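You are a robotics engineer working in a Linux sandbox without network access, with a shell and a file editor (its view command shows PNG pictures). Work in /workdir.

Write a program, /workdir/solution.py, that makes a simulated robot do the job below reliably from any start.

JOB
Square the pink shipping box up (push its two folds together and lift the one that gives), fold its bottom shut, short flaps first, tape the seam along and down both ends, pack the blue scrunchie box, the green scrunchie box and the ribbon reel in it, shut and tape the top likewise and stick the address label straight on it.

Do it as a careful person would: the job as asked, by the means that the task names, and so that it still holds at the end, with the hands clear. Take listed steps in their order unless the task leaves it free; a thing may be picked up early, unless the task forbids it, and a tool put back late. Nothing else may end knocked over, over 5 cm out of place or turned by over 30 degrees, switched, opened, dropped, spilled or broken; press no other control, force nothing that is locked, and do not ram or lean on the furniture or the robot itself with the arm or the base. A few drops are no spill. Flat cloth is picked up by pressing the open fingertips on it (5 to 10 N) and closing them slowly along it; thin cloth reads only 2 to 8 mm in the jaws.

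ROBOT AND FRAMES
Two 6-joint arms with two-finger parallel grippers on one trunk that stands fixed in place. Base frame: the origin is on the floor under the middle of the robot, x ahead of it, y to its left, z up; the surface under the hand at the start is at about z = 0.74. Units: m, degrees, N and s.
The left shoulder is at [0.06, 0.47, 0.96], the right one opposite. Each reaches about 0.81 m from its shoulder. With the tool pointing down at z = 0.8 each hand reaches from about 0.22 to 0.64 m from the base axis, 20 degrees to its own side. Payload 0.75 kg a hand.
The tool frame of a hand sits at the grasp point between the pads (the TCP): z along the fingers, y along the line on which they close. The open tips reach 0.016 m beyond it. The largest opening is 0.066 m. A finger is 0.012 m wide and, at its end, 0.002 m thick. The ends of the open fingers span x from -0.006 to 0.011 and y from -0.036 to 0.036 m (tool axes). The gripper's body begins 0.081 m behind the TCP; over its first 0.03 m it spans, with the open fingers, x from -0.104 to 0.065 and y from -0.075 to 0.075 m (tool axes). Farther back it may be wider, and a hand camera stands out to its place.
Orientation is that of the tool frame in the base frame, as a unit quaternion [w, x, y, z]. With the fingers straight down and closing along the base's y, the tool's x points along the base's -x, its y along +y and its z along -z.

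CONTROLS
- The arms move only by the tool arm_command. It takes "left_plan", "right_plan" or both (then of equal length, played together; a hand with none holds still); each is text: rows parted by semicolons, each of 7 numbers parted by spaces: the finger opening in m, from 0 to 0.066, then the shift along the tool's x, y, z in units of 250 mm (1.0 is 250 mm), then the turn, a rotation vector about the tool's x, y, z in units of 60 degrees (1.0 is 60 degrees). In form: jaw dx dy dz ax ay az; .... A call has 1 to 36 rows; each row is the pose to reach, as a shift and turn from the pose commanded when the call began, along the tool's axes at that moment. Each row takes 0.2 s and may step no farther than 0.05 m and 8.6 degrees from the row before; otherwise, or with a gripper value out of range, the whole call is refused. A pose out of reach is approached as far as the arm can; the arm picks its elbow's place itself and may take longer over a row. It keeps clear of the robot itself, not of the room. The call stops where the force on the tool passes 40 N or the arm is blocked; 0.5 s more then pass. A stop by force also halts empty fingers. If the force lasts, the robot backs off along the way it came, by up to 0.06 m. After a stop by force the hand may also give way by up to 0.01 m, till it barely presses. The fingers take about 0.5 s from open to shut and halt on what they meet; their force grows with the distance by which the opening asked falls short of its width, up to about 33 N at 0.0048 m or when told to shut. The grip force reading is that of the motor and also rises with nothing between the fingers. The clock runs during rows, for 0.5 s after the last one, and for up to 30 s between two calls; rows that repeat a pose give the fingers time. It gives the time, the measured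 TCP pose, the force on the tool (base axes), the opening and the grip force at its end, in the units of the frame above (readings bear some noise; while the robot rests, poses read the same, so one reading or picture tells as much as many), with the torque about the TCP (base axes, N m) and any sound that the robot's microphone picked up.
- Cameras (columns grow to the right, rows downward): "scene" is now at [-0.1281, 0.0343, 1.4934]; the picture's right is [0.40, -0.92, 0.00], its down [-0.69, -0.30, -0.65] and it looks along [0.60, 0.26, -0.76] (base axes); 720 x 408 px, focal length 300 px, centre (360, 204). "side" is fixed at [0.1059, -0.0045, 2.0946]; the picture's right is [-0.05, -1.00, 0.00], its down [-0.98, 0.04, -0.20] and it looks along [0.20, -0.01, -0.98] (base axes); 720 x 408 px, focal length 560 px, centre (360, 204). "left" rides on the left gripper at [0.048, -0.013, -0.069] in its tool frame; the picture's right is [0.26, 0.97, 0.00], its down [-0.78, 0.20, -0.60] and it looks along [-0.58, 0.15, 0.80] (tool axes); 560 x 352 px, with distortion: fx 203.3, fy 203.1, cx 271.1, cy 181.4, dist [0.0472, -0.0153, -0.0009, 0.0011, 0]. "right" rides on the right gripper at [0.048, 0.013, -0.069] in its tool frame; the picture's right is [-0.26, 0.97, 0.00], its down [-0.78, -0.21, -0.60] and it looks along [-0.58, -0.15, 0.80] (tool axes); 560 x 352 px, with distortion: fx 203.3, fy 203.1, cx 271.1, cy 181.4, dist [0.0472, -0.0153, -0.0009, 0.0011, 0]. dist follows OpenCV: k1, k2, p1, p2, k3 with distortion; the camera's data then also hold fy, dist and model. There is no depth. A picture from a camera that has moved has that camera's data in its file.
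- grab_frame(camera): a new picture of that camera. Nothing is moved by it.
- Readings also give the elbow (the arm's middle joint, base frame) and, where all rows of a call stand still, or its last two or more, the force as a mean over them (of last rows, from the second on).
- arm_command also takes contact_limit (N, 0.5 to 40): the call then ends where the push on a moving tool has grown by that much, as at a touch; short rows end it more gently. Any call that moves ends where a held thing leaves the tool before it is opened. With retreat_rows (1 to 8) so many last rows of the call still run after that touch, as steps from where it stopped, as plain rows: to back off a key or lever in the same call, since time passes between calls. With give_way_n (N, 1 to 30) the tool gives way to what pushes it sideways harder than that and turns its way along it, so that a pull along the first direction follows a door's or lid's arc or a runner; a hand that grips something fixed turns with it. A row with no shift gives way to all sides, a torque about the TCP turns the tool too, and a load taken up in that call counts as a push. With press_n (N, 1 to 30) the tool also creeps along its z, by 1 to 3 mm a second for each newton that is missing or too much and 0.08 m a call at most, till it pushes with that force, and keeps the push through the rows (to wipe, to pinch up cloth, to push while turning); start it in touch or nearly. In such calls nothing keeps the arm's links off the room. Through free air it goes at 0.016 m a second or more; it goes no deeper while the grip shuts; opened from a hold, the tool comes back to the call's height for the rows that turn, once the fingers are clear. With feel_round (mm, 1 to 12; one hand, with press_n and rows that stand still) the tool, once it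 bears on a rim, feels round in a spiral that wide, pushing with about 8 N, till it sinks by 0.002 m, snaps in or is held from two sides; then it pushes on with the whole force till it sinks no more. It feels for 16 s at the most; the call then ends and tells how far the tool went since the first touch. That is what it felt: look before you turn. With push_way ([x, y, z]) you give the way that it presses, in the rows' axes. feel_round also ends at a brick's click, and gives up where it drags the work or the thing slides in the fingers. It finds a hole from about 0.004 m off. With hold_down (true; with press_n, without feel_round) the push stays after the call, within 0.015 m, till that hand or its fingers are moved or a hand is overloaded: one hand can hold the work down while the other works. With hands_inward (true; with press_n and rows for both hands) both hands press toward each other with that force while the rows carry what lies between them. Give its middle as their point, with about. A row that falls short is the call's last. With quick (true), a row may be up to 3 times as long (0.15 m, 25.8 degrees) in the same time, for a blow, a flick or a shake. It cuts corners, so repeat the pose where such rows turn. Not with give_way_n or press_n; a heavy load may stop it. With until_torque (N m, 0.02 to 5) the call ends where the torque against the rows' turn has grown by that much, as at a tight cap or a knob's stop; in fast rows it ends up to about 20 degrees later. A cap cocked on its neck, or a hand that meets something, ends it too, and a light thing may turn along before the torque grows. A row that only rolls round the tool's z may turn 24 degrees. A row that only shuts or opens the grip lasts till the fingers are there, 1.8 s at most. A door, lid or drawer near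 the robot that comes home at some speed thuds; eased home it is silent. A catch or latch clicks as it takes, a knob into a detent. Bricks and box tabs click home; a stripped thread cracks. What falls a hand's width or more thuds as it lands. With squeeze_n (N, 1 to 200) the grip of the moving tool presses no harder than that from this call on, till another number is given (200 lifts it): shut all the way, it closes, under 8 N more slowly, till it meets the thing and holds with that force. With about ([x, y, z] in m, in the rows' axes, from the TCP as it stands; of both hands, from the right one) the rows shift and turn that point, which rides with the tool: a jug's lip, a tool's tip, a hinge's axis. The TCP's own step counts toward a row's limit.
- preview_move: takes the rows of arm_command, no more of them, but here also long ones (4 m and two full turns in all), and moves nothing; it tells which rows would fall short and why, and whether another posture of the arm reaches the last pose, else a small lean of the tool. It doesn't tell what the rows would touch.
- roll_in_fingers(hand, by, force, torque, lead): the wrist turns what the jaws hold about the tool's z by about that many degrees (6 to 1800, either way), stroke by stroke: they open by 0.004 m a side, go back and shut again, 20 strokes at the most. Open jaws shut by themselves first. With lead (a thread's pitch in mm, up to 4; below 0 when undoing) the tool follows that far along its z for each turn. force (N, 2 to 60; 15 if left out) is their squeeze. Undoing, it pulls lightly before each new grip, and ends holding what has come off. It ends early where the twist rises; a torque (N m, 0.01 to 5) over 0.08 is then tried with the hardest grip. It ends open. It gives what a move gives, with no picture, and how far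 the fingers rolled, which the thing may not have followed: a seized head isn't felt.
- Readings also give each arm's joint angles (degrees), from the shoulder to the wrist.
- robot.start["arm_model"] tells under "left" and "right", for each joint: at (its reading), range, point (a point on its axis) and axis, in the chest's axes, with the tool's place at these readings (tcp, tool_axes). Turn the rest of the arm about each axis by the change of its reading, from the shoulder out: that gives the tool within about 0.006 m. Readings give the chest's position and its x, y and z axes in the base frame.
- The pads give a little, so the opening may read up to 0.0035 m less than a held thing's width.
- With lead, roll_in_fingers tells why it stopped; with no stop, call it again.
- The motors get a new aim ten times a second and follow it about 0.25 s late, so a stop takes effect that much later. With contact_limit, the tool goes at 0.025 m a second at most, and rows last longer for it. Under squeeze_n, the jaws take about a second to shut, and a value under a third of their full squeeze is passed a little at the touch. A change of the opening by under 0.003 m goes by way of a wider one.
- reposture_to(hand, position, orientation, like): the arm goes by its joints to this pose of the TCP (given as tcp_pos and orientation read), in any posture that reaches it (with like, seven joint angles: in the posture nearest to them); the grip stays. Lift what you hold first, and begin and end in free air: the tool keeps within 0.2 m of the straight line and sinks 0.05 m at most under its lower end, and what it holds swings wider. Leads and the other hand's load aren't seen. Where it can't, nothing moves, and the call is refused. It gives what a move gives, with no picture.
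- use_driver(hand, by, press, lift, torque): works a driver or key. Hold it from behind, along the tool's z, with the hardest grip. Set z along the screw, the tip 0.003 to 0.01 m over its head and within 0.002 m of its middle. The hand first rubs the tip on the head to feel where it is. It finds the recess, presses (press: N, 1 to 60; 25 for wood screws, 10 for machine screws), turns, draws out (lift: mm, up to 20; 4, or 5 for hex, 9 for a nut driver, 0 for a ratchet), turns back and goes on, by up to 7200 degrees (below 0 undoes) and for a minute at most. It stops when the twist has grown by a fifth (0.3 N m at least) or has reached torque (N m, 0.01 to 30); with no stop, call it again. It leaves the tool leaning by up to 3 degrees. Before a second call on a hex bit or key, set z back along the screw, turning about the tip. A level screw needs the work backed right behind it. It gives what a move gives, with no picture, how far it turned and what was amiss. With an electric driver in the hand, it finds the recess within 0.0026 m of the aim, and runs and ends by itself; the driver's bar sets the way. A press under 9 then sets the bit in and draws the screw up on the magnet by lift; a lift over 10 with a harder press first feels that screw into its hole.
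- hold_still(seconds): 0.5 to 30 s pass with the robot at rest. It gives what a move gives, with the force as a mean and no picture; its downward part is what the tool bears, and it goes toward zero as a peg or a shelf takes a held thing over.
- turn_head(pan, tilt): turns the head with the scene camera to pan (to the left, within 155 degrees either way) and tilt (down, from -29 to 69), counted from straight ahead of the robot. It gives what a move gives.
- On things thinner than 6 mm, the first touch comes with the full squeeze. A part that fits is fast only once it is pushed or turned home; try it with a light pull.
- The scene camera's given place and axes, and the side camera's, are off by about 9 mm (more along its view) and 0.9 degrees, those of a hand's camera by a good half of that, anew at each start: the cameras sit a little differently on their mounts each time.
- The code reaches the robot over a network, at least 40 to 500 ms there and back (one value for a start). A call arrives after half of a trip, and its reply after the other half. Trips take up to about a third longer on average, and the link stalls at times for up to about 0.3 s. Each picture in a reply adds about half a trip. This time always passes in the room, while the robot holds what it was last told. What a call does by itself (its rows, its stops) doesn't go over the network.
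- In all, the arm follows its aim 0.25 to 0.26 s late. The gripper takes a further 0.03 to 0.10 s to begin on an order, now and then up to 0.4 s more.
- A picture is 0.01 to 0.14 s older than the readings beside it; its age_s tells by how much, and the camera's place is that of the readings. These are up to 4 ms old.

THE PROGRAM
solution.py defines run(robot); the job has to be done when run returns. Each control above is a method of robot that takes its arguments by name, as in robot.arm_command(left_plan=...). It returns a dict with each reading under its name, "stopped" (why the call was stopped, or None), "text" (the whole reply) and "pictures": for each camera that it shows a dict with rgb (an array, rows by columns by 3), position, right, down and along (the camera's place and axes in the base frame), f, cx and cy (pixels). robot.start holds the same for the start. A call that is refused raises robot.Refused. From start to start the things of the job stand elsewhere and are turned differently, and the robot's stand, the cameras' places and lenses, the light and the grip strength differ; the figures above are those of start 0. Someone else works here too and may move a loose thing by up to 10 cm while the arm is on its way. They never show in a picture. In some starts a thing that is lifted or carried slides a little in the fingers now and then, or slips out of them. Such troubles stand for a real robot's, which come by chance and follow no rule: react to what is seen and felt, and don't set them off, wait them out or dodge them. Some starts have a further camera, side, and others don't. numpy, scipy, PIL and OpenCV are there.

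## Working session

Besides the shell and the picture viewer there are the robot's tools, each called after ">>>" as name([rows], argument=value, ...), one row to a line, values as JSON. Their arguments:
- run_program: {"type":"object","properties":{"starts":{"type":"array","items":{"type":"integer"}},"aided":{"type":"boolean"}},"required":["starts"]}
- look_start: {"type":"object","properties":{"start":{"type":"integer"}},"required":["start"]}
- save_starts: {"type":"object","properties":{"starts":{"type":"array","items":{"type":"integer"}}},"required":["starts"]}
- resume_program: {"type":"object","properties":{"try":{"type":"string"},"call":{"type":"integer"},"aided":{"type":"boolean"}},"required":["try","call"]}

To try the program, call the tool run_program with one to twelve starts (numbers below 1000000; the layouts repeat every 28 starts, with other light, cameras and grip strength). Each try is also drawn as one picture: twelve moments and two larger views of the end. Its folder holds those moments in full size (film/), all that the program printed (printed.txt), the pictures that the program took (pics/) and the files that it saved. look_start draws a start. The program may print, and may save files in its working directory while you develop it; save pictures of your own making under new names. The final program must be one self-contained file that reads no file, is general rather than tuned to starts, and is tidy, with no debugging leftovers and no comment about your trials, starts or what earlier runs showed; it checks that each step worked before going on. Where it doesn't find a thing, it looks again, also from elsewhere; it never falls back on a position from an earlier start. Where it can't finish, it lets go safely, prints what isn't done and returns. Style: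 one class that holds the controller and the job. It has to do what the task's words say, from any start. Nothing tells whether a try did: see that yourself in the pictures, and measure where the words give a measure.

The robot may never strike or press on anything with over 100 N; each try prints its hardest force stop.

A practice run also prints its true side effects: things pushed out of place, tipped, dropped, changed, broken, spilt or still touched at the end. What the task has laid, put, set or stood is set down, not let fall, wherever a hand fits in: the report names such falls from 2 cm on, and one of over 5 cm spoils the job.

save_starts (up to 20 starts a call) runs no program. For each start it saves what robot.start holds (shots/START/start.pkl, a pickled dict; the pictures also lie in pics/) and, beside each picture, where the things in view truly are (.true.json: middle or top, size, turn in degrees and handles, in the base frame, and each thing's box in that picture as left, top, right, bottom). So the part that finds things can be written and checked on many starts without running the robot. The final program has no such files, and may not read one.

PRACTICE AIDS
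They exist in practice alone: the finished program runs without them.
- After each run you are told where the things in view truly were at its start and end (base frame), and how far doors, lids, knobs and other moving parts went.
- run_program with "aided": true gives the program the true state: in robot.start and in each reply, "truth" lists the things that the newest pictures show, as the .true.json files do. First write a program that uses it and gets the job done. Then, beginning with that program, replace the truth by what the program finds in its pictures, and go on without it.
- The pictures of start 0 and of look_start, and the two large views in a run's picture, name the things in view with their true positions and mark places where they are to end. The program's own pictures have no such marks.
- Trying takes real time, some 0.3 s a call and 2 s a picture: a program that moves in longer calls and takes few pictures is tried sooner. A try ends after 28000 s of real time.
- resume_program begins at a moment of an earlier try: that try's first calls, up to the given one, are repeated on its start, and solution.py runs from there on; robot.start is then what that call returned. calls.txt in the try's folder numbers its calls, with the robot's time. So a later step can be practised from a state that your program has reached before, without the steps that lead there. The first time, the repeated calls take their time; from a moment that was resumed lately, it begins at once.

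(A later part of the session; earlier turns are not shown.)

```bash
        self.go(left=[(p + 0.002 * UP - 0.04 * R[:, 2],), (p + 0.06 * UP - 0.08 * R[:, 2],)], speed=0.03)
        self.label_note("let go")
        self.go(right=[press(0.02)[0], *press(0), press(0)[0], *press(-0.02), press(-0.02)[0]], speed=0.06)
        self.go(right=[(middle + 0.085 * e + 0.1 * UP, tool(-0.15 * e - UP, x=e), OPEN)])
        self.labelled = True
        seen = self.see_label(self.look("right"), middle, self.box[2], 0)
        self.park(*HANDS)
        if not seen or abs(seen[1] - self.box[2]) > 8:
            print("The label does not sit straight on the box.")
E
cat > p9_job.py <<'E'

    # ------------------------------------------------------------------ the job

    def persist(self, step, hands=HANDS, tries=4):
        """Runs a step; where it fails, backs the hands off and tries again."""
        for attempt in range(tries):
            try:
                return step(attempt)
            except Failed as trouble:
                print(f"Try {attempt + 1}: {trouble}.")
                self.withdraw(*hands)
                if attempt == tries - 1:
                    raise

    def steps(self):
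        return [("measuring the table", self.calibrate), ("opening the box", self.open_flat), ("standing it up", self.stand_up),
                ("squaring it", self.square), ("shutting its bottom", self.shut), ("taping its bottom", self.tape),
                ("turning it over", self.turn_over), *((f"packing the {name}", partial(self.pack, name)) for name in ITEMS),
                ("shutting its top", self.shut), ("taping its top", self.tape), ("labelling it", self.stick_label)]

    def work(self):
        self.last = self.robot.turn_head(pan=-5, tilt=52)
        self.park(*HANDS)
        steps = self.steps()
        for done, (_, step) in enumerate(steps):
            try:
                self.persist(step)
            except (Failed, self.robot.Refused) as trouble:
                print(f"Stopped, as {trouble}. Not done: {', '.join(name for name, _ in steps[done:])}.")
                return
        print("The box is packed, taped and labelled.")
E
sed -i 's/from functools import lru_cache/from functools import lru_cache, partial/' p0_head.py
sed -i 's/self.gun_axes = self.gun_grip = None  # the held gun.s axes in the tool frame; the pose in which it was taken/self.gun_axes = self.gun_place = None  # the held gun'"'"'s axes in the tool frame, and where it lay/' p2_ctl.py
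sed -i 's/p5_open.py p4_job.py dbg.py/p5_open.py p6_box.py p7_tape.py p8_pack.py p9_job.py dbg.py/' ../mk.sh
python3 - <<'E'
s=open('dbg.py').read()
a=s.index("    def look_at_flat"); b=s.index("def begin")
s=s[:a]+'''    def tbox(s):
        b=s.T('pink shipping box')
        if not b: return None
        return vec(*b['centre'])+(-1 if s.upright else 1)*0.0765*heading(b['yaw']+90),heading(b['yaw']),heading(b['yaw']+90),b['yaw']
    def gun_note(s,slip,agree,placed):
        g=s.T('red tape gun'); c,e,n=s.frame(); F=np.array([e,n,UP])
        log('   gun slip %.1f'%slip[0],f0(1e3*slip[1:]),'ag',f0(100*agree),g and ('model-true %s fit-true %s tilt %s'%(*(f0(1e3*F@(placed(vec(0,0,.769),x)-g['centre'])) for x in(0*slip,slip)),g['tilt'])))
    def roll_note(s):
        c,e,n=s.frame(); F=np.array([e,n,UP]); at=lambda P:F@(P[0]+P[1]@s.contact['right']-c-0.003*UP); t=s.tbox()
        log('   #%d roll aim'%s.robot.n,f0(1e3*at(s.aim('right'))[::2]),'at',f0(1e3*at(s.here('right'))),'w%.1f'%(1e3*s.width('right')),'F',f0(F@s.last['right_wrist_force']),'L',f0(1e3*F@s.short('left')),'%.0f'%s.last['left_wrist_force'][2],t and 'box %s %.0f'%(f0(1e3*F[:2]@(t[0]-c)),t[3]),' '.join(s.heard))
    def tape_note(s,parts):
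        n=s.frame()[2]; log('   tape',*('%s %s'%(k,''.join('%d'%min(9,10*v.share(amber,np.array([p+a*n for a in(-.005,0,.005)])).mean()) for p in l)) for k,(v,l) in parts.items()))
    def items_note(s):
        t=s.tbox()
        if t: log('   items',*('%s %s %.0f/%.0f'%(x['name'][:3],f0(1e3*np.array([t[1],t[2],UP])@(x['centre']-t[0]*(1,1,0))),wrap(x['yaw']-t[3]-90,180),x['tilt']) for x in s.robot.truth if x['name'] in('scrunchie box','ribbon reel') and np.linalg.norm(x['centre']-t[0])<0.12))
    def label_note(s,tag):
        t=s.T('address label'); u=s.T('label feeder'); b=s.tbox()
        log('   #%d'%s.robot.n,tag,'e',f0(1e3*s.short('left')),'w%.1f'%(1e3*s.width('left')),t and (t['centre'],wrap(t['yaw']+90,180),t['tilt'],t['foot_top_z']),u and (u['centre'][:2],u['yaw']),b and b[3])
    def persist(s,step,hands=HANDS,tries=4):
        def logged(k):
            try: return step(k)
            except Failed as ex:
                import traceback; log('FAILED #%d t%.0f'%(s.robot.n,s.last['t']),ex,' < '.join('%s:%d'%(f.name,f.lineno) for f in traceback.extract_tb(ex.__traceback__)[:0:-1][:3])); s.snap('scene')
                if DRY: raise RuntimeError
                raise
        return Packer.persist(s,logged,hands,min(tries,TRIES))
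    def do(s,a=0,b=99):
        if not a: s.last=s.robot.turn_head(pan=-5,tilt=52); s.park(*HANDS)
        for k,(name,step) in list(enumerate(s.steps()))[a:b]:
            s.persist(step); s.save('s%d'%(k+1),'%s t%.0f'%(name,s.last['t']))
            if not k: s.err()
TRIES=2
'''+s[b:]
s=s.replace("def save(s,name):\n        log('== checkpoint',name,'call',s.robot.n)","def save(s,name,text=''):\n        log('==',name,'call',s.robot.n,text)")
s=s.replace("wrap(p[2]-t['yaw'],180)","wrap(p[2]-t['yaw'],90)")
a=s.index("if DRY:\n"); b=s.index("def run(robot)")
s=s[:a]+'''if DRY:
    Dev.sees_flat=lambda s,h:True; Dev.see_box=lambda s,sh,g,*a:vec(*g); Dev.calibrate=lambda s,k:s.take_stock(); Dev.confirm=lambda s,n,v:True
    Dev.clasp=lambda s,h,a,b:s.grip(h,0) or True; Dev.carry=lambda s,h,n,t,w,**o:s.go(**{h:w},**o)
    _sv=Packer.survey; Dev.survey=lambda s,*n,**k:_sv(s,*n) if not s.things else None
    _k=[0]
    def _span(s): _k[0]+=1; return 0.3-0.006*_k[0] if 'flat box' in s.things else 0.217
    Dev.span=_span; _tm=Packer.tape_missing; Dev.tape_missing=lambda s:_tm(s) and []; _ib=Packer.in_box; Dev.in_box=lambda s,n:_ib(s,n) or True
    Dev.see_label=lambda s,v,m,y,d:(m,y); Dev.see_held_gun=lambda s:None; _sh=Packer.short; Dev.short=lambda s,h:_sh(s,h)*(s.force[h] is FREE or not s.force[h].any())
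    _sd=Packer.send
    def _send(s,rows,o):
        for h in rows[0]:
            worst=min((s.room(h,*forward(h,r[h][1]),r[h][3],('box','flat box','table')),i) for i,r in enumerate(rows))
            if worst[0]<0.002:
                import inspect; p,R=forward(h,rows[worst[1]][h][1]); W=s.walls; near=min(W,key=lambda k:1 if k in('box','flat box','table') else min(gap_to(w,p+hand_points(h,rows[worst[1]][h][3])@R.T).min() for w in W[k]))
                log('TIGHT',h,near,'%.0f'%(1e3*worst[0]),f3(p),[f.function for f in inspect.stack()[2:7] if f.function not in('go','move','travel','both','logged','persist')])
        return _sd(s,rows,o)
    Dev.send=_send

'''+s[b:]
open('dbg.py','w').write(s)
E
echo "def main(robot): begin(robot).do()" > e44.py; ../mk.sh e44.py; time W=0.002 python3 dry.py 3 2>&1 | tail -8; grep -a "TIGHT\|==\|FAIL" ../tmp/dry/log.txt | cut -c1-150
```

```text
    return Packer.persist(s,logged,hands,min(tries,TRIES))
           ~~~~~~~~~~~~~~^^^^^^^^^^^^^^^^^^^^^^^^^^^^^^^^^
  File "/workdir/solution.py", line 1715, in persist
    return step(attempt)
  File "/workdir/solution.py", line 1845, in logged
    if DRY: raise RuntimeError
            ^^^^^^^^^^^^^^^^^^
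RuntimeError
== s1 call 5 measuring the table t8
== c call 7 
== s2 call 17 opening the box t39
TIGHT right platform -37 [0.233 -0.282 0.817] ['stand_up']
TIGHT right platform -5 [0.264 -0.222 0.814] ['grip', '<lambda>', 'stand_up']
TIGHT right platform -5 [0.264 -0.222 0.834] ['<lambda>', 'stand_up']
== s3 call 24 standing it up t62
== s4 call 31 squaring it t79
== g0 call 37 
== s5 call 60 shutting its bottom t142
TIGHT right gun -13 [0.406 -0.444 0.766] ['grip', '<lambda>', 'take_gun']
TIGHT right platform -36 [0.406 -0.444 0.776] ['<lambda>', 'take_gun']
== t0 call 70 
TIGHT right platform -40 [0.406 -0.444 0.767] ['return_gun', 'tape']
== s6 call 95 taping its bottom t243
TIGHT left dresser -6 [0.439 0.386 1.339] ['park', 'turn_over']
TIGHT left dresser -9 [0.437 0.399 1.321] ['park', 'turn_over']
== s7 call 105 turning it over t286
TIGHT left blue box -19 [0.325 0.207 0.774] ['grip', '<lambda>', 'take_item', 'pack']
FAILED #112 t296 the left hand cannot reach [ 0.364 -0.119  0.97 ] reach:632 < posture:778 < bring:829
real	0m7.298s
user	0m7.235s
sys	0m0.108s
```

```bash
cd /workdir; ls; ls dev; wc -l dev/p*.py dev/dbg.py; cat mk.sh
```

```text
dev
last.sh
lib_view.py
mk.sh
pics
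runs
shots
show.sh
solution.py
start0
tmp
base.py
calfit.py
calfit2.py
calfit3.py
dbg.py
dry.py
e1.py
e10.py
e11.py
e12.py
e13.py
e14.py
e15.py
e16.py
e17.py
e18.py
e19.py
e2.py
e20.py
e21.py
e22.py
e23.py
e24.py
e25.py
e26.py
e27.py
e28.py
e29.py
e3.py
e30.py
e31.py
e32.py
e33.py
e34.py
e35.py
e36.py
e4.py
e40.py
e41.py
e42.py
e43.py
e44.py
e5.py
e6.py
e7.py
e8.py
e9.py
fl.py
geo.py
handview.py
layouts.py
old_ctl.py
old_dbg.py
old_job.py
old_job2.py
p0_head.py
p1_see.py
p2_ctl.py
p3_look.py
p4_items.py
p5_open.py
p6_box.py
p7_tape.py
p8_pack.py
p9_job.py
t1.py
t2.py
t3.py
t4.py
tc.py
v0.py
v1.py
v10.py
v11.py
v12.py
v13.py
v14.py
v15.py
v2.py
v3.py
v4.py
v5.py
v6.py
v7.py
v8.py
v9.py
   186 dev/p0_head.py
   372 dev/p1_see.py
   289 dev/p2_ctl.py
   152 dev/p3_look.py
   110 dev/p4_items.py
   172 dev/p5_open.py
   163 dev/p6_box.py
   127 dev/p7_tape.py
   136 dev/p8_pack.py
    31 dev/p9_job.py
   146 dev/dbg.py
  1884 total
#!/bin/bash
# mk.sh eN.py : development build
cd /workdir/dev; cat p0_head.py p1_see.py p2_ctl.py p3_look.py p4_items.py p5_open.py p6_box.py p7_tape.py p8_pack.py p9_job.py dbg.py "$@" > ../solution.py; python3 -c "import ast;ast.parse(open('/workdir/solution.py').read())"
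```

```bash
cd /workdir/dev; cat p0_head.py p1_see.py
```

```text
"""Squares, tapes, packs and labels the pink shipping box."""
import re
from functools import lru_cache, partial
from itertools import product

import cv2
import numpy as np
from scipy.ndimage import map_coordinates
from scipy.spatial.transform import Rotation

HANDS = ("left", "right")
TABLE = 0.74
UP = np.array([0.0, 0.0, 1.0])
FREE = np.zeros(3)  # no push
OPEN = 0.066
TIP = np.array([0.0035, 0.0, 0.016])  # the fingers' end in the tool frame

# Arms: six joints (waist, shoulder, elbow, forearm roll, wrist pitch, wrist roll), in degrees.
SHOULDER = {"left": np.array([0.06, 0.47, 0.96]), "right": np.array([0.06, -0.47, 0.96])}
MIRROR = {"left": -1, "right": 1}
JOINT_LOW = np.array([-175.0, -104, 2, -175, -105, -175])
JOINT_HIGH = np.array([175.0, 70, 178, 175, 126, 175])
FLANGE = np.array([[0.0, 0, 1], [0, 1, 0], [-1, 0, 0]])
SAG = np.array([0, 0.2, 0.08, 0.55, 0.5, 0])  # degrees per N m
GIVE = np.array([0.33, 0.16, 0.08, 0.6, 0.52, 1.0])  # degrees per N m of a push with the tool
DRAG = np.array([0.2, 0.62, 0.55, 0.28, 0.34, 0.27])  # degrees by which a moving joint trails
DRAG_PER_LOAD = np.array([0, 0.08, 0, 0, 0, 0])


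class Failed(Exception):
    """A step did not work."""


class Unreachable(Failed):
    """A pose lies beyond an arm's reach."""


def vec(*parts):
    return np.array(parts, float)


def unit(v):
    v = np.asarray(v, float)
    return v / np.linalg.norm(v, axis=-1, keepdims=True)


def sin(deg):
    return np.sin(np.radians(deg))


def cos(deg):
    return np.cos(np.radians(deg))


def wrap(deg, period=360):
    return (deg + period / 2) % period - period / 2


def heading(deg):
    return vec(cos(deg), sin(deg), 0)


def bearing(v):
    return float(np.degrees(np.arctan2(v[1], v[0])))


def rx(deg):
    return np.array([[1, 0, 0], [0, cos(deg), -sin(deg)], [0, sin(deg), cos(deg)]])


def ry(deg):
    return np.array([[cos(deg), 0, sin(deg)], [0, 1, 0], [-sin(deg), 0, cos(deg)]])


def rz(deg):
    return np.array([[cos(deg), -sin(deg), 0], [sin(deg), cos(deg), 0], [0, 0, 1]])


def turned(rotvec):
    """Rotation matrix of a rotation vector in degrees."""
    return cv2.Rodrigues(np.radians(np.asarray(rotvec, float)))[0]


def turn_of(matrix):
    """Rotation vector, in degrees, of a rotation matrix."""
    return Rotation.from_matrix(matrix).as_rotvec(degrees=True)


def tool(z, x=None, y=None):
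    """Tool axes with the fingers along z and the x or the y axis as near as may be to the one given."""
    z = unit(z)
    if x is None:
        x = np.cross(y, z)
    x = unit(x - z * (z @ x))
    return np.column_stack([x, np.cross(z, x), z])


def blend(a, b, t):
    """The pose a fraction t of the way from pose a to pose b."""
    return a[0] + t * (b[0] - a[0]), a[1] @ turned(t * turn_of(a[1].T @ b[1]))


def links(hand, q):
    """Tool position and axes, elbow, wrist and joint axes of an arm."""
    side = MIRROR[hand]
    waist = rz(side * q[0])
    elbow = SHOULDER[hand] + waist @ ry(q[1]) @ vec(0.06, 0, 0.3)
    forearm = waist @ ry(q[1] + q[2] - 90)
    wrist = elbow + 0.3 * forearm[:, 0]
    pitched = forearm @ rx(side * q[3]) @ ry(q[4])
    axes = [side * UP, waist[:, 1], waist[:, 1], side * forearm[:, 0], pitched[:, 1], side * pitched[:, 0]]
    return wrist + 0.2 * pitched[:, 0], pitched @ rx(side * q[5]) @ FLANGE, elbow, wrist, np.array(axes)


def forward(hand, q):
    return links(hand, q)[:2]


def inverse(hand, p, R, like=None):
    """Joint angles for a tool pose (the solution nearest to like), or None beyond the arm's reach."""
    side, upper, fore = MIRROR[hand], np.hypot(0.06, 0.3), 0.3
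    w = p - 0.2 * R[:, 2] - SHOULDER[hand]
    d = np.linalg.norm(w)
    if not 0.05 < d < upper + fore - 2e-4:
        return None
    rise = np.degrees(np.arcsin(w[2] / d))
    q2 = 78.69 - rise - np.degrees(np.arccos((upper**2 + d * d - fore**2) / (2 * upper * d)))
    pitch = np.degrees(np.arccos((fore**2 + d * d - upper**2) / (2 * fore * d))) - rise
    m = (rz(bearing(w)) @ ry(pitch)).T @ R @ FLANGE.T
    q4, q6 = side * bearing((-m[2, 0], m[1, 0])), side * bearing((m[0, 2], m[0, 1]))
    q = vec(side * bearing(w), q2, pitch - q2 + 90, q4, np.degrees(np.arccos(np.clip(m[0, 0], -1, 1))), q6)
    if like is None:
        return q
    flipped = vec(*q[:3], wrap(q4 + 180), -q[4], wrap(q6 + 180))
    return min(q, flipped, key=lambda option: np.linalg.norm(option - like))


def within_limits(q, margin=0):
    return bool(np.all((q >= JOINT_LOW + margin) & (q <= JOINT_HIGH - margin)))


@lru_cache(maxsize=None)
def hand_points(hand, jaw):
    """Points on the hand's surface, in the tool frame."""
    def grid(x, y, z, *counts):
        return [*product(*(np.linspace(*span, count) for span, count in zip((x, y, z), counts)))]

    sections = ((0.016, -0.002, 0.009, 0.002), (0.0, -0.007, 0.013, 0.008), (-0.02, -0.016, 0.019, 0.017),
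                (-0.045, -0.033, 0.027, 0.026), (-0.07, -0.025, 0.025, 0.026))
    fingers = [(x, side * (jaw / 2 + y), z) for side in (-1, 1) for z, x0, x1, thick in sections for x in (x0, x1) for y in (0, thick)]
    camera = 0.013 * MIRROR[hand]
    return np.array(fingers + grid((-0.025, 0.022), (-0.075, 0.075), (-0.104, -0.081), 2, 7, 2)
                    + grid((-0.04, 0.025), (-0.028, 0.028), (-0.23, -0.104), 2, 2, 5)
                    + grid((-0.112, -0.05), (-0.022, 0.022), (-0.14, -0.095), 3, 2, 2)
                    + grid((0.035, 0.065), (camera - 0.012, camera + 0.012), (-0.09, -0.069), 2, 2, 2))


def gap_to(wall, points):
    """Distances of points from an upright block given as x, y, yaw, length, width and top; below 0 inside it."""
    x, y, yaw, length, width, top = wall
    beyond = np.abs((points - vec(x, y, 0)) @ rz(yaw)) - vec(length / 2, width / 2, top)
    return np.linalg.norm(np.maximum(beyond, 0), axis=-1) + np.minimum(beyond.max(-1), 0)


def joint_loads(hand, q, carried=None):
    """Torque of gravity on each joint; carried begins with a held thing's mass and its middle in the tool frame."""
    p, R, elbow, wrist, axes = links(hand, q)
    shoulder = SHOULDER[hand]
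    masses = [(0.79, shoulder + 0.65 * (elbow - shoulder), 1), (0.73, elbow + 0.63 * (wrist - elbow), 2),
              (0.8, wrist + R @ vec(-0.005, 0, 0.08), 5)]
    if carried:
        masses.append((carried[0], p + R @ carried[1], 5))
    pivots = np.array([shoulder, shoulder, elbow, wrist, wrist, wrist])
    loads = np.zeros(6)
    for mass, middle, last in masses:
        arm = middle - pivots
        loads[:last + 1] += (9.81 * mass * (arm[:, 0] * axes[:, 1] - arm[:, 1] * axes[:, 0]))[:last + 1]
    return loads



def joint_efforts(hand, q, force, point):
    """Torque that each joint needs to push with this force at a point given in the tool frame."""
    p, R, elbow, wrist, axes = links(hand, q)
    pivots = np.array([SHOULDER[hand], SHOULDER[hand], elbow, wrist, wrist, wrist])
    return (np.cross(p + R @ point - pivots, force) * axes).sum(1)
# ---------------------------------------------------------------------- shapes

LONG, SHORT, CARD, FLAP = 0.21, 0.15, 0.0035, 0.075
CORNERS = np.array([[i, j, k] for i in (0, 1) for j in (0, 1) for k in (0, 1)], float)


def block(origin, *edges):
    return origin + CORNERS @ np.array(edges)


def brick(x, y, yaw, length, width, height, foot=TABLE):
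    u, v = length * heading(yaw), width * heading(yaw + 90)
    return block(vec(x, y, foot) - u / 2 - v / 2, u, v, height * UP)


def drum(x, y, radius, height, foot=TABLE):
    ring = np.array([vec(x, y, foot) + radius * heading(angle) for angle in range(0, 360, 15)])
    return np.vstack([ring, ring + height * UP])


def carton(front, e, inward, skew, bottom=(0, 0, 0, 0), top=(0, 0, 0, 0)):
    """The plates of the box. front is the middle of the front wall's inner face, e runs along that wall,
    skew is the angle between the walls; the flaps' angles go front, right, back, left."""
    axis = -np.cross(e, inward)
    side = SHORT * (cos(skew) * e + sin(skew) * inward)
    corners = [front - LONG / 2 * e, front + LONG / 2 * e, front + LONG / 2 * e + side, front - LONG / 2 * e + side]
    plates = []
    for k, start in enumerate(corners):
        run = corners[(k + 1) % 4] - start
        along = unit(run)
        out = np.cross(axis, along)
        half = 0.0445 if k % 2 else 0.048
        plates.append(block(start - half * axis, run, 2 * half * axis, CARD * out))
        for way, angle in ((-axis, bottom[k]), (axis, top[k])):
            plates.append(block(start + half * way + 0.003 * along, run - 0.006 * along,
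                                FLAP * (cos(angle) * way - sin(angle) * out), CARD * (sin(angle) * way + cos(angle) * out)))
    return plates


def flat_top(x, y, yaw):
    """The upper layer of the flat box whose middle lies here: the lower one is too dark to count."""
    e, n = heading(yaw), heading(yaw + 90)
    left, crease, right = (vec(x, y, z) + s * e for s, z in ((-0.18, 0.7458), (-0.03, 0.7522), (0.18, 0.7522)))
    return [block(a + inset * e - half * n, b - a - 2 * inset * e, 2 * half * n, -0.002 * UP)
            for a, b, wall, flaps in ((left, crease, 0.0445, 0.1208), (crease, right, 0.048, 0.123))
            for inset, half in ((0, wall), (0.0035, flaps))]


def lying_carton(place):
    """The opened box on its front wall, whose middle, yaw and skew are given."""
    return carton(vec(*place[:2], TABLE + CARD), heading(place[2]), UP, place[3])


def standing_carton(place, upright, flaps=(0, 0, 0, 0)):
    """The box with this middle, yaw and skew, upright on its shut bottom or upside down on its open top;
    flaps are the angles of the upper ones: near, right, far and left."""
    e, n = heading(place[2]), heading(place[2] + 90)
    inward = -n if upright else n
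    front = vec(*place[:2], 0.7905 if upright else 0.863) - SHORT / 2 * (cos(place[3]) * e + sin(place[3]) * inward)
    if upright:
        return carton(front, e, inward, place[3], (90,) * 4, np.array(flaps)[[2, 1, 0, 3]])
    return carton(front, e, inward, place[3], flaps)


def footprint(name, place):
    """Upright blocks (see gap_to) that enclose a thing."""
    parts = {"flat box": [(0, 0, 0.36, 0.246, 0.753)], "reel": [(0, 0, 0.052, 0.052, 0.767)],
             "label": [(0.052, 0, 0.118, 0.12, 0.816), (0, 0, 0.06, 0.076, 0.817)],
             "gun": [(0.035, 0.008, 0.104, 0.104, 0.798), (-0.089, -0.017, 0.13, 0.026, 0.783), (0.12, -0.03, 0.07, 0.06, 0.798)]}
    return [(*(place[:2] + (rz(place[2]) @ vec(u, v, 0))[:2]), place[2], length, width, top)
            for u, v, length, width, top in parts.get(name, [(0, 0, 0.105, 0.052, 0.774)])]


def fingertips(p, R):
    """The ends of the open fingers of a tool in this pose."""
    return [p + np.array([(x, side * (0.0325 + y), 0.016 - d) for d in (0, 0.028)
                          for x in (-0.0013 - 0.2 * d, 0.0085 + 0.24 * d) for y in (0, 0.0017 + 0.34 * d)]) @ R.T
            for side in (-1, 1)]


def scrunchie_box(place):
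    return [brick(*place[:3], 0.105, 0.052, 0.034)]


def ribbon(place):
    return [drum(*place[:2], 0.0245, 0.025, TABLE + 0.002)]


def label(place):
    return [brick(*place[:3], 0.06, 0.076, 0.0003, 0.8157)]


def gun_handle(place):
    x, y, _ = vec(*place[:2], 0) - 0.089 * heading(place[2]) - 0.017 * heading(place[2] + 90)
    return [brick(x, y, place[2], 0.128, 0.021, 0.023, 0.7575)]


def gun_roll(place):
    x, y, _ = vec(*place[:2], 0) + 0.035 * heading(place[2]) + 0.008 * heading(place[2] + 90)
    return [drum(x, y, 0.0535, 0.048, 0.745)]


# ---------------------------------------------------------------------- pictures


def ramp(x, low, high):
    return np.clip((x - low) / (high - low), 0, 1)


def pink(r, b, light):
    return ramp(r, 0.17, 0.3) * ramp(r, 0.95, 0.8) * ramp(b, -0.17, -0.07) * ramp(b, 0.45, 0.33) * ramp(light, 0.1, 0.2)


def blue(r, b, light):
    return ramp(r, -0.3, -0.55) * ramp(b, -0.05, 0.08) * ramp(light, 0.08, 0.16)


def green(r, b, light):
    return ramp(r + b, -0.25, -0.42) * ramp(r, -0.04, -0.12) * ramp(b, -0.08, -0.17) * ramp(light, 0.12, 0.22)


def purple(r, b, light):
    return ramp(b, 0.2, 0.4) * ramp(r, 0.05, 0.2) * ramp(b - r, -0.05, 0.08) * ramp(light, 0.1, 0.18)


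def red(r, b, light):
    return ramp(r, 0.7, 0.95) * ramp(b, -0.45, -0.3) * ramp(b, 0.45, 0.3) * ramp(light, 0.06, 0.12)


def amber(r, b, light):
    return ramp(r, 0.15, 0.3) * ramp(b, -0.35, -0.6) * ramp(light, 0.08, 0.16)


def white(r, b, light):
    return ramp(light, 0.55, 0.8) * ramp(np.hypot(r, b), 0.25, 0.15)


def dark(r, b, light):
    return ramp(light, 0.5, 0.35) * ramp(r, 0.25, 0.1)


class View:
    """A picture with its camera; colours are counted against that of the table."""

    def __init__(self, name, picture, joints=None):
        self.name, self.joints = name, joints
        self.rgb = cv2.GaussianBlur(picture["rgb"].astype(np.float32), (0, 0), 0.6)
        self.given = vec(*picture["position"]), np.column_stack([picture[k] for k in ("right", "down", "along")])
        self.position, self.axes = self.given
        self.focal = vec(picture["f"], picture.get("fy", picture["f"]))
        self.centre = vec(picture["cx"], picture["cy"]) - 0.5
        self.dist = picture.get("dist", np.zeros(5))
        self.grey = np.full(3, 160.0)

    def correct(self, error):
        """Sets the camera's true place: error holds a hand's joint offsets, then the mount's shift (mm) and turn."""
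        position, axes = self.given
        if self.joints is None:
            self.position, self.axes = position + axes @ error[:3] / 1000, axes @ turned(error[3:])
            return
        p, R = forward(self.name, self.joints)
        true_p, true_R = forward(self.name, self.joints + error[:6])
        self.position = true_p + true_R @ (R.T @ (position - p) + error[6:9] / 1000)
        self.axes = true_R @ turned(error[9:]) @ R.T @ axes

    def bend(self, x, y):
        k1, k2, p1, p2, k3 = self.dist
        r2 = np.minimum(x * x + y * y, 3.5)
        return 1 + r2 * (k1 + r2 * (k2 + r2 * k3)), 2 * p1 * x * y + p2 * (r2 + 2 * x * x), p1 * (r2 + 2 * y * y) + 2 * p2 * x * y

    def project(self, points):
        x, y, z = np.moveaxis((points - self.position) @ self.axes, -1, 0)
        x, y = x / np.maximum(z, 1e-4), y / np.maximum(z, 1e-4)
        scale, dx, dy = self.bend(x, y)
        return self.centre + self.focal * np.stack([x * scale + dx, y * scale + dy], -1)

    def rays(self, pixels):
        x0, y0 = x, y = np.moveaxis((pixels - self.centre) / self.focal, -1, 0)
        for _ in range(6):
            scale, dx, dy = self.bend(x, y)
            x, y = (x0 - dx) / scale, (y0 - dy) / scale
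        return unit(np.stack([x, y, np.ones_like(x)], -1) @ self.axes.T)

    def shows(self, pixels, margin=1):
        return np.all((pixels >= margin) & (pixels <= vec(*self.rgb.shape[1::-1]) - 1 - margin), axis=-1)

    def colours(self, pixels):
        """Colours at these pixels; black beyond the picture."""
        at = np.moveaxis(pixels, -1, 0)[::-1]
        found = np.stack([map_coordinates(self.rgb[..., k], at, order=1, mode="nearest") for k in range(3)], -1)
        return found * self.shows(pixels)[..., None] / self.grey

    def share(self, hue, points):
        """How much each of these points of the room looks like the hue, 0 to 1."""
        return like(hue, self.colours(self.project(points)))

    def search(self, layers, region, yaws):
        """The place and yaw within region (x from, x to, y from, y to) where a pattern fits best, and how well.
        Each layer is a hue, a height, and a function that weighs the places along and across the pattern."""
        step, half = 0.004, 55
        xs, ys = (np.arange(low - half * step, high + half * step, step) for low, high in (region[:2], region[2:]))
        grid = np.stack(np.meshgrid(xs, ys, 0, indexing="ij"), -1)[:, :, 0]
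        shares = [self.share(hue, grid + level * UP).astype(np.float32) for hue, level, _ in layers]
        around = step * np.stack(np.meshgrid(*[np.arange(-half, half + 1)] * 2, 0, indexing="ij"), -1)[:, :, 0]
        best = (-1.0, None)
        for yaw in yaws:
            score = 0
            for share, (_, _, pattern) in zip(shares, layers):
                weights = pattern(around @ heading(yaw), around @ heading(yaw + 90))
                score = score + cv2.filter2D(share, -1, weights.astype(np.float32))[half:-half, half:-half]
            i, j = np.unravel_index(np.argmax(score), score.shape)
            if score[i, j] > best[0]:
                best = float(score[i, j]), vec(xs[i + half], ys[j + half], yaw)
        return best[1], best[0] / len(layers)

    def table_edges(self):
        """The x of the table's near edge, or of where the robot hides it, and the y of its left edge."""
        xs, ys = np.arange(0.16, 0.47, 0.004), np.arange(0.08, 0.42, 0.004)
        colours = self.colours(self.project(np.stack(np.meshgrid(xs, ys, TABLE, indexing="ij"), -1)[:, :, 0]))
        bare = like(lambda r, b, light: (np.hypot(r, b) < 0.13) & (light > 0.42), colours)
        left = ys[np.flatnonzero(bare.mean(0) > 0.15).max(initial=0)]
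        return xs[np.argmax(bare[:, ys <= left].mean(1) > 0.2)], left

    def table_grey(self):
        """The colour of the bare table in this picture."""
        spots = np.stack(np.meshgrid(np.arange(0.26, 0.6, 0.008), np.arange(-0.5, 0.3, 0.008), TABLE), -1).reshape(-1, 3)
        found = self.colours(self.project(spots)) * self.grey + 4
        found = found[found.min(1) > 0.6 * np.percentile(found.min(1), 95)]
        tints = np.log(found[:, [0, 2]] / found[:, 1:2])
        middle = np.zeros(2)
        for radius in (0.22, 0.15, 0.1, 0.06):
            near = np.linalg.norm(tints - middle, axis=1) < radius
            middle = np.median(tints[near], axis=0) if near.any() else middle
        return found[near] - 4

    def outline(self, solids, others=(), spacing=3.0, clear=3.5):
        """Points on the outline of convex solids against the background, each as two corners' numbers and the
        fraction between them, with its pixel and the outward direction there; others may stand in the way."""
        cones, samples, first = [], [], 0
        for number, solid in enumerate([*solids, *others]):
            rays = solid - self.position
            frame = tool(unit(rays).sum(0), x=self.axes[:, 0] + 0.37 * self.axes[:, 1])
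            local = rays @ frame
            hull = cv2.convexHull((1e3 * local[:, :2] / np.maximum(local[:, 2:], 1e-4)).astype(np.float32), returnPoints=False)[:, 0]
            a, b = hull, np.roll(hull, -1)
            walls = unit(np.cross(rays[a], rays[b]))
            cones.append(walls * np.sign(walls @ frame[:, 2])[:, None])
            if number < len(solids):
                counts = np.rint(np.linalg.norm(unit(rays[a]) - unit(rays[b]), axis=1) * self.focal[0] / spacing + 0.3)
                samples += [(first + i, first + j, (k + 0.5) / count, *wall)
                            for i, j, count, wall in zip(a, b, counts.astype(int), cones[-1]) for k in range(count)]
                first += len(solid)
        samples = np.array(samples).reshape(-1, 6)
        points = on_edges(solids, samples)
        pixels = self.project(points)
        corners = np.vstack(solids)
        run = self.project(points + 1e-4 * unit(corners[samples[:, 1].astype(int)] - corners[samples[:, 0].astype(int)])) - pixels
        outward = unit(run[:, ::-1] * (1, -1) + 1e-12)
        outward *= np.sign(((self.project(points - 1e-4 * samples[:, 3:]) - pixels) * outward).sum(1))[:, None]

        def covered(step, which):
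            rays = self.rays(pixels + step * outward)
            return np.any([np.all(rays @ walls.T > 0, axis=1) for walls in which], axis=0)

        free = self.shows(pixels, 5) & (unit(points - self.position) @ self.axes[:, 2] > 0.5)
        free &= ~covered(0.15, cones) & ~covered(clear, cones) & covered(-2.5, cones[:len(solids)])
        return samples[free, :3], pixels[free], outward[free]

    def edges(self, hue, solids, reach, others=()):
        """Looks across the solids' outline, up to reach pixels away, for where the hue ends.
        Gives the outline's points for which it is found, the pixels there, the directions, and how many lay open to view."""
        samples, pixels, outward = self.outline(solids, others)
        steps = np.arange(-reach - 4, reach + 4.1, 0.5)
        lines = pixels[:, None] + steps[:, None] * outward[:, None]
        colours = self.colours(lines)
        shares = like(hue, colours)
        count = len(steps) - 16
        inner = sum(shares[:, k:k + count] for k in range(2, 7)) / 5
        outer = sum(shares[:, k:k + count] for k in range(10, 15)) / 5
        score = inner - outer + 0.2 * (shares[:, 7:7 + count] - shares[:, 9:9 + count])
        best = np.argmax(score - 0.15 * np.abs(steps[8:-8]) / reach, axis=1)
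        rows = np.arange(len(best))
        window = colours[rows[:, None], best[:, None] + np.arange(17)]
        inside, outside = window[:, :4].mean(1), window[:, -4:].mean(1)
        good = (inner - outer)[rows, best] > 0.6
        good &= self.shows(lines[rows, best + 16]) & ((hue is white) | (outside.mean(1) > 0.4))
        across = inside - outside if hue in (white, dark) else np.cross(np.cross(outside, inside), outside)
        mix = ((window - outside[:, None]) * across[:, None]).sum(2) / (((inside - outside) * across).sum(1)[:, None] + 1e-9)
        shift = 0.5 * (np.clip(mix[:, 3:14], -0.2, 1.2).sum(1) - 5.5)
        found = pixels + (steps[best + 8] + shift)[:, None] * outward
        middle = len(steps) // 2
        hidden = colours[:, middle - 8:middle + 9].mean(2).min(1) < 0.3
        tried = len(good) if hue in (white, dark) else max((good | ~hidden).sum(), 0.25 * len(good))
        return samples[good], found[good], outward[good], tried


def like(hue, colours):
    c = colours + 0.025
    return hue(np.log(c[..., 0] / c[..., 1]), np.log(c[..., 2] / c[..., 1]), colours.mean(-1))


def patch(length, width, ahead=0.0, aside=0.0, inner=1.0, outer=-1.0):
    """A pattern for View.search: a rectangle, and a border of 0.02 m round it."""
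    def weights(u, v):
        beyond = np.maximum(np.abs(u - ahead) - length / 2, np.abs(v - aside) - width / 2)
        inside, border = beyond < 0, (beyond > 0.003) & (beyond < 0.023)
        return inner * inside / inside.sum() + outer * border / border.sum()
    return weights


ITEMS = ("blue box", "green box", "reel")
PACKING = (30, 0.023)  # a hand's lean on an item, and how far off the middle it holds it
HOLDS = (PACKING, (15, 0.012), (0, 0), (44, 0.023), (30, 0.04))
FLAT_PLACE = np.array([0.395, -0.18, -79.0])  # the best place to open the box
STANDING_PLACE = np.array([0.38, -0.13, -75.0])
SQUARE_PLACE = np.array([0.355, -0.105, -58.0])
TAPING_PLACE = np.array([0.36, -0.15, -62.0])
PACKING_PLACE = np.array([0.335, -0.075, -90.0])
END = LONG / 2 + CARD  # from the box's middle to the outside of an end wall
GUN_GRIP = np.array([-0.045, -0.017, 0.766])  # the TCP's place on a gun that lies at the origin
ROLLER = np.array([0.138, -0.058, 0.769])
# For each thing: how to search for it (layers, region, yaws, least score) and the parts to fit.
THINGS = {
    "flat box": ([(pink, 0.75, patch(0.36, 0.246))], (0.22, 0.62, -0.5, 0.12), range(-140, -39, 5), 0.45,
                 [(pink, lambda place: flat_top(*place[:3]))]),
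    "blue box": ([(blue, 0.764, patch(0.11, 0.06))], (0.18, 0.68, -0.4, 0.38), range(0, 180, 10), 0.3, [(blue, scrunchie_box)]),
    "green box": ([(green, 0.764, patch(0.11, 0.06))], (0.18, 0.68, -0.4, 0.38), range(0, 180, 10), 0.3, [(green, scrunchie_box)]),
    "reel": ([(purple, 0.76, patch(0.05, 0.05))], (0.18, 0.68, -0.4, 0.38), [0], 0.25, [(purple, ribbon)]),
    "gun": ([(red, 0.775, patch(0.13, 0.026, -0.089, -0.017)), (red, 0.795, patch(0.055, 0.055, 0.035, 0.008)),
             (amber, 0.793, patch(0.06, 0.06, 0.035, 0.008, -0.5, 1))], (0.28, 0.62, -0.72, -0.28), range(-30, 55, 4), 0.3,
            [(red, gun_handle), (amber, gun_roll)]),
    "label": ([(white, 0.816, patch(0.06, 0.076)), (dark, 0.816, patch(0.06, 0.076, 0, 0, 0, 1)),
               (dark, 0.815, patch(0.05, 0.1, 0.07, 0, 1, 0))], (0.3, 0.7, -0.1, 0.33), range(-50, 55, 5), 0.45, [(white, label)]),
}


def on_edges(solids, samples):
    corners = np.vstack(solids)
    a, b = corners[samples[:, 0].astype(int)], corners[samples[:, 1].astype(int)]
    return a + samples[:, 2:3] * (b - a)


def fit(terms, guess, spread, reaches=(12, 6, 3, 2), cameras=None, others=()):
    """Moves some numbers, each within about its spread, till outlines lie on the edges in pictures.
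    Each term is a view, a hue and a function that makes solids of the numbers; cameras, if given, sets the views'
    cameras from them. Gives the numbers, their uncertainty, and for each term the share of its outline that agrees."""
    guess, spread = np.asarray(guess, float), np.asarray(spread, float)
    x = np.zeros(len(guess))

    def solids(x):
        if cameras:
            cameras(guess + x * spread)
        made = {shape: shape(guess + x * spread) for shape in {term[2] for term in terms}}
        return [made[term[2]] for term in terms]

    def misses(x):
        return [((term[0].project(on_edges(shape, samples)) - found) * outward).sum(1)
                for term, shape, (samples, found, outward, _) in zip(terms, solids(x), seen)]

    for reach in reaches:
        seen = [view.edges(hue, shape, reach, others) for (view, hue, _), shape in zip(terms, solids(x))]
        for step in range(4):
            miss = np.concatenate(misses(x))
            if step % 2 == 0:
                slope = np.column_stack([(np.concatenate(misses(x + 1e-3 * d)) - miss) / 1e-3 for d in np.eye(len(x))])
            weight = 0.25 / (max(0.6, reach / (2 + step))**2 + miss**2)
            normal = slope.T @ (slope * weight[:, None]) + np.eye(len(x))
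            x = x - np.linalg.solve(normal, slope.T @ (weight * miss) + x)
    agree = np.array([(np.abs(miss) < 1.3).sum() / max(edges[3], 8) for miss, edges in zip(misses(x), seen)])
    return guess + x * spread, spread * np.sqrt(np.diag(np.linalg.inv(normal))), agree
```

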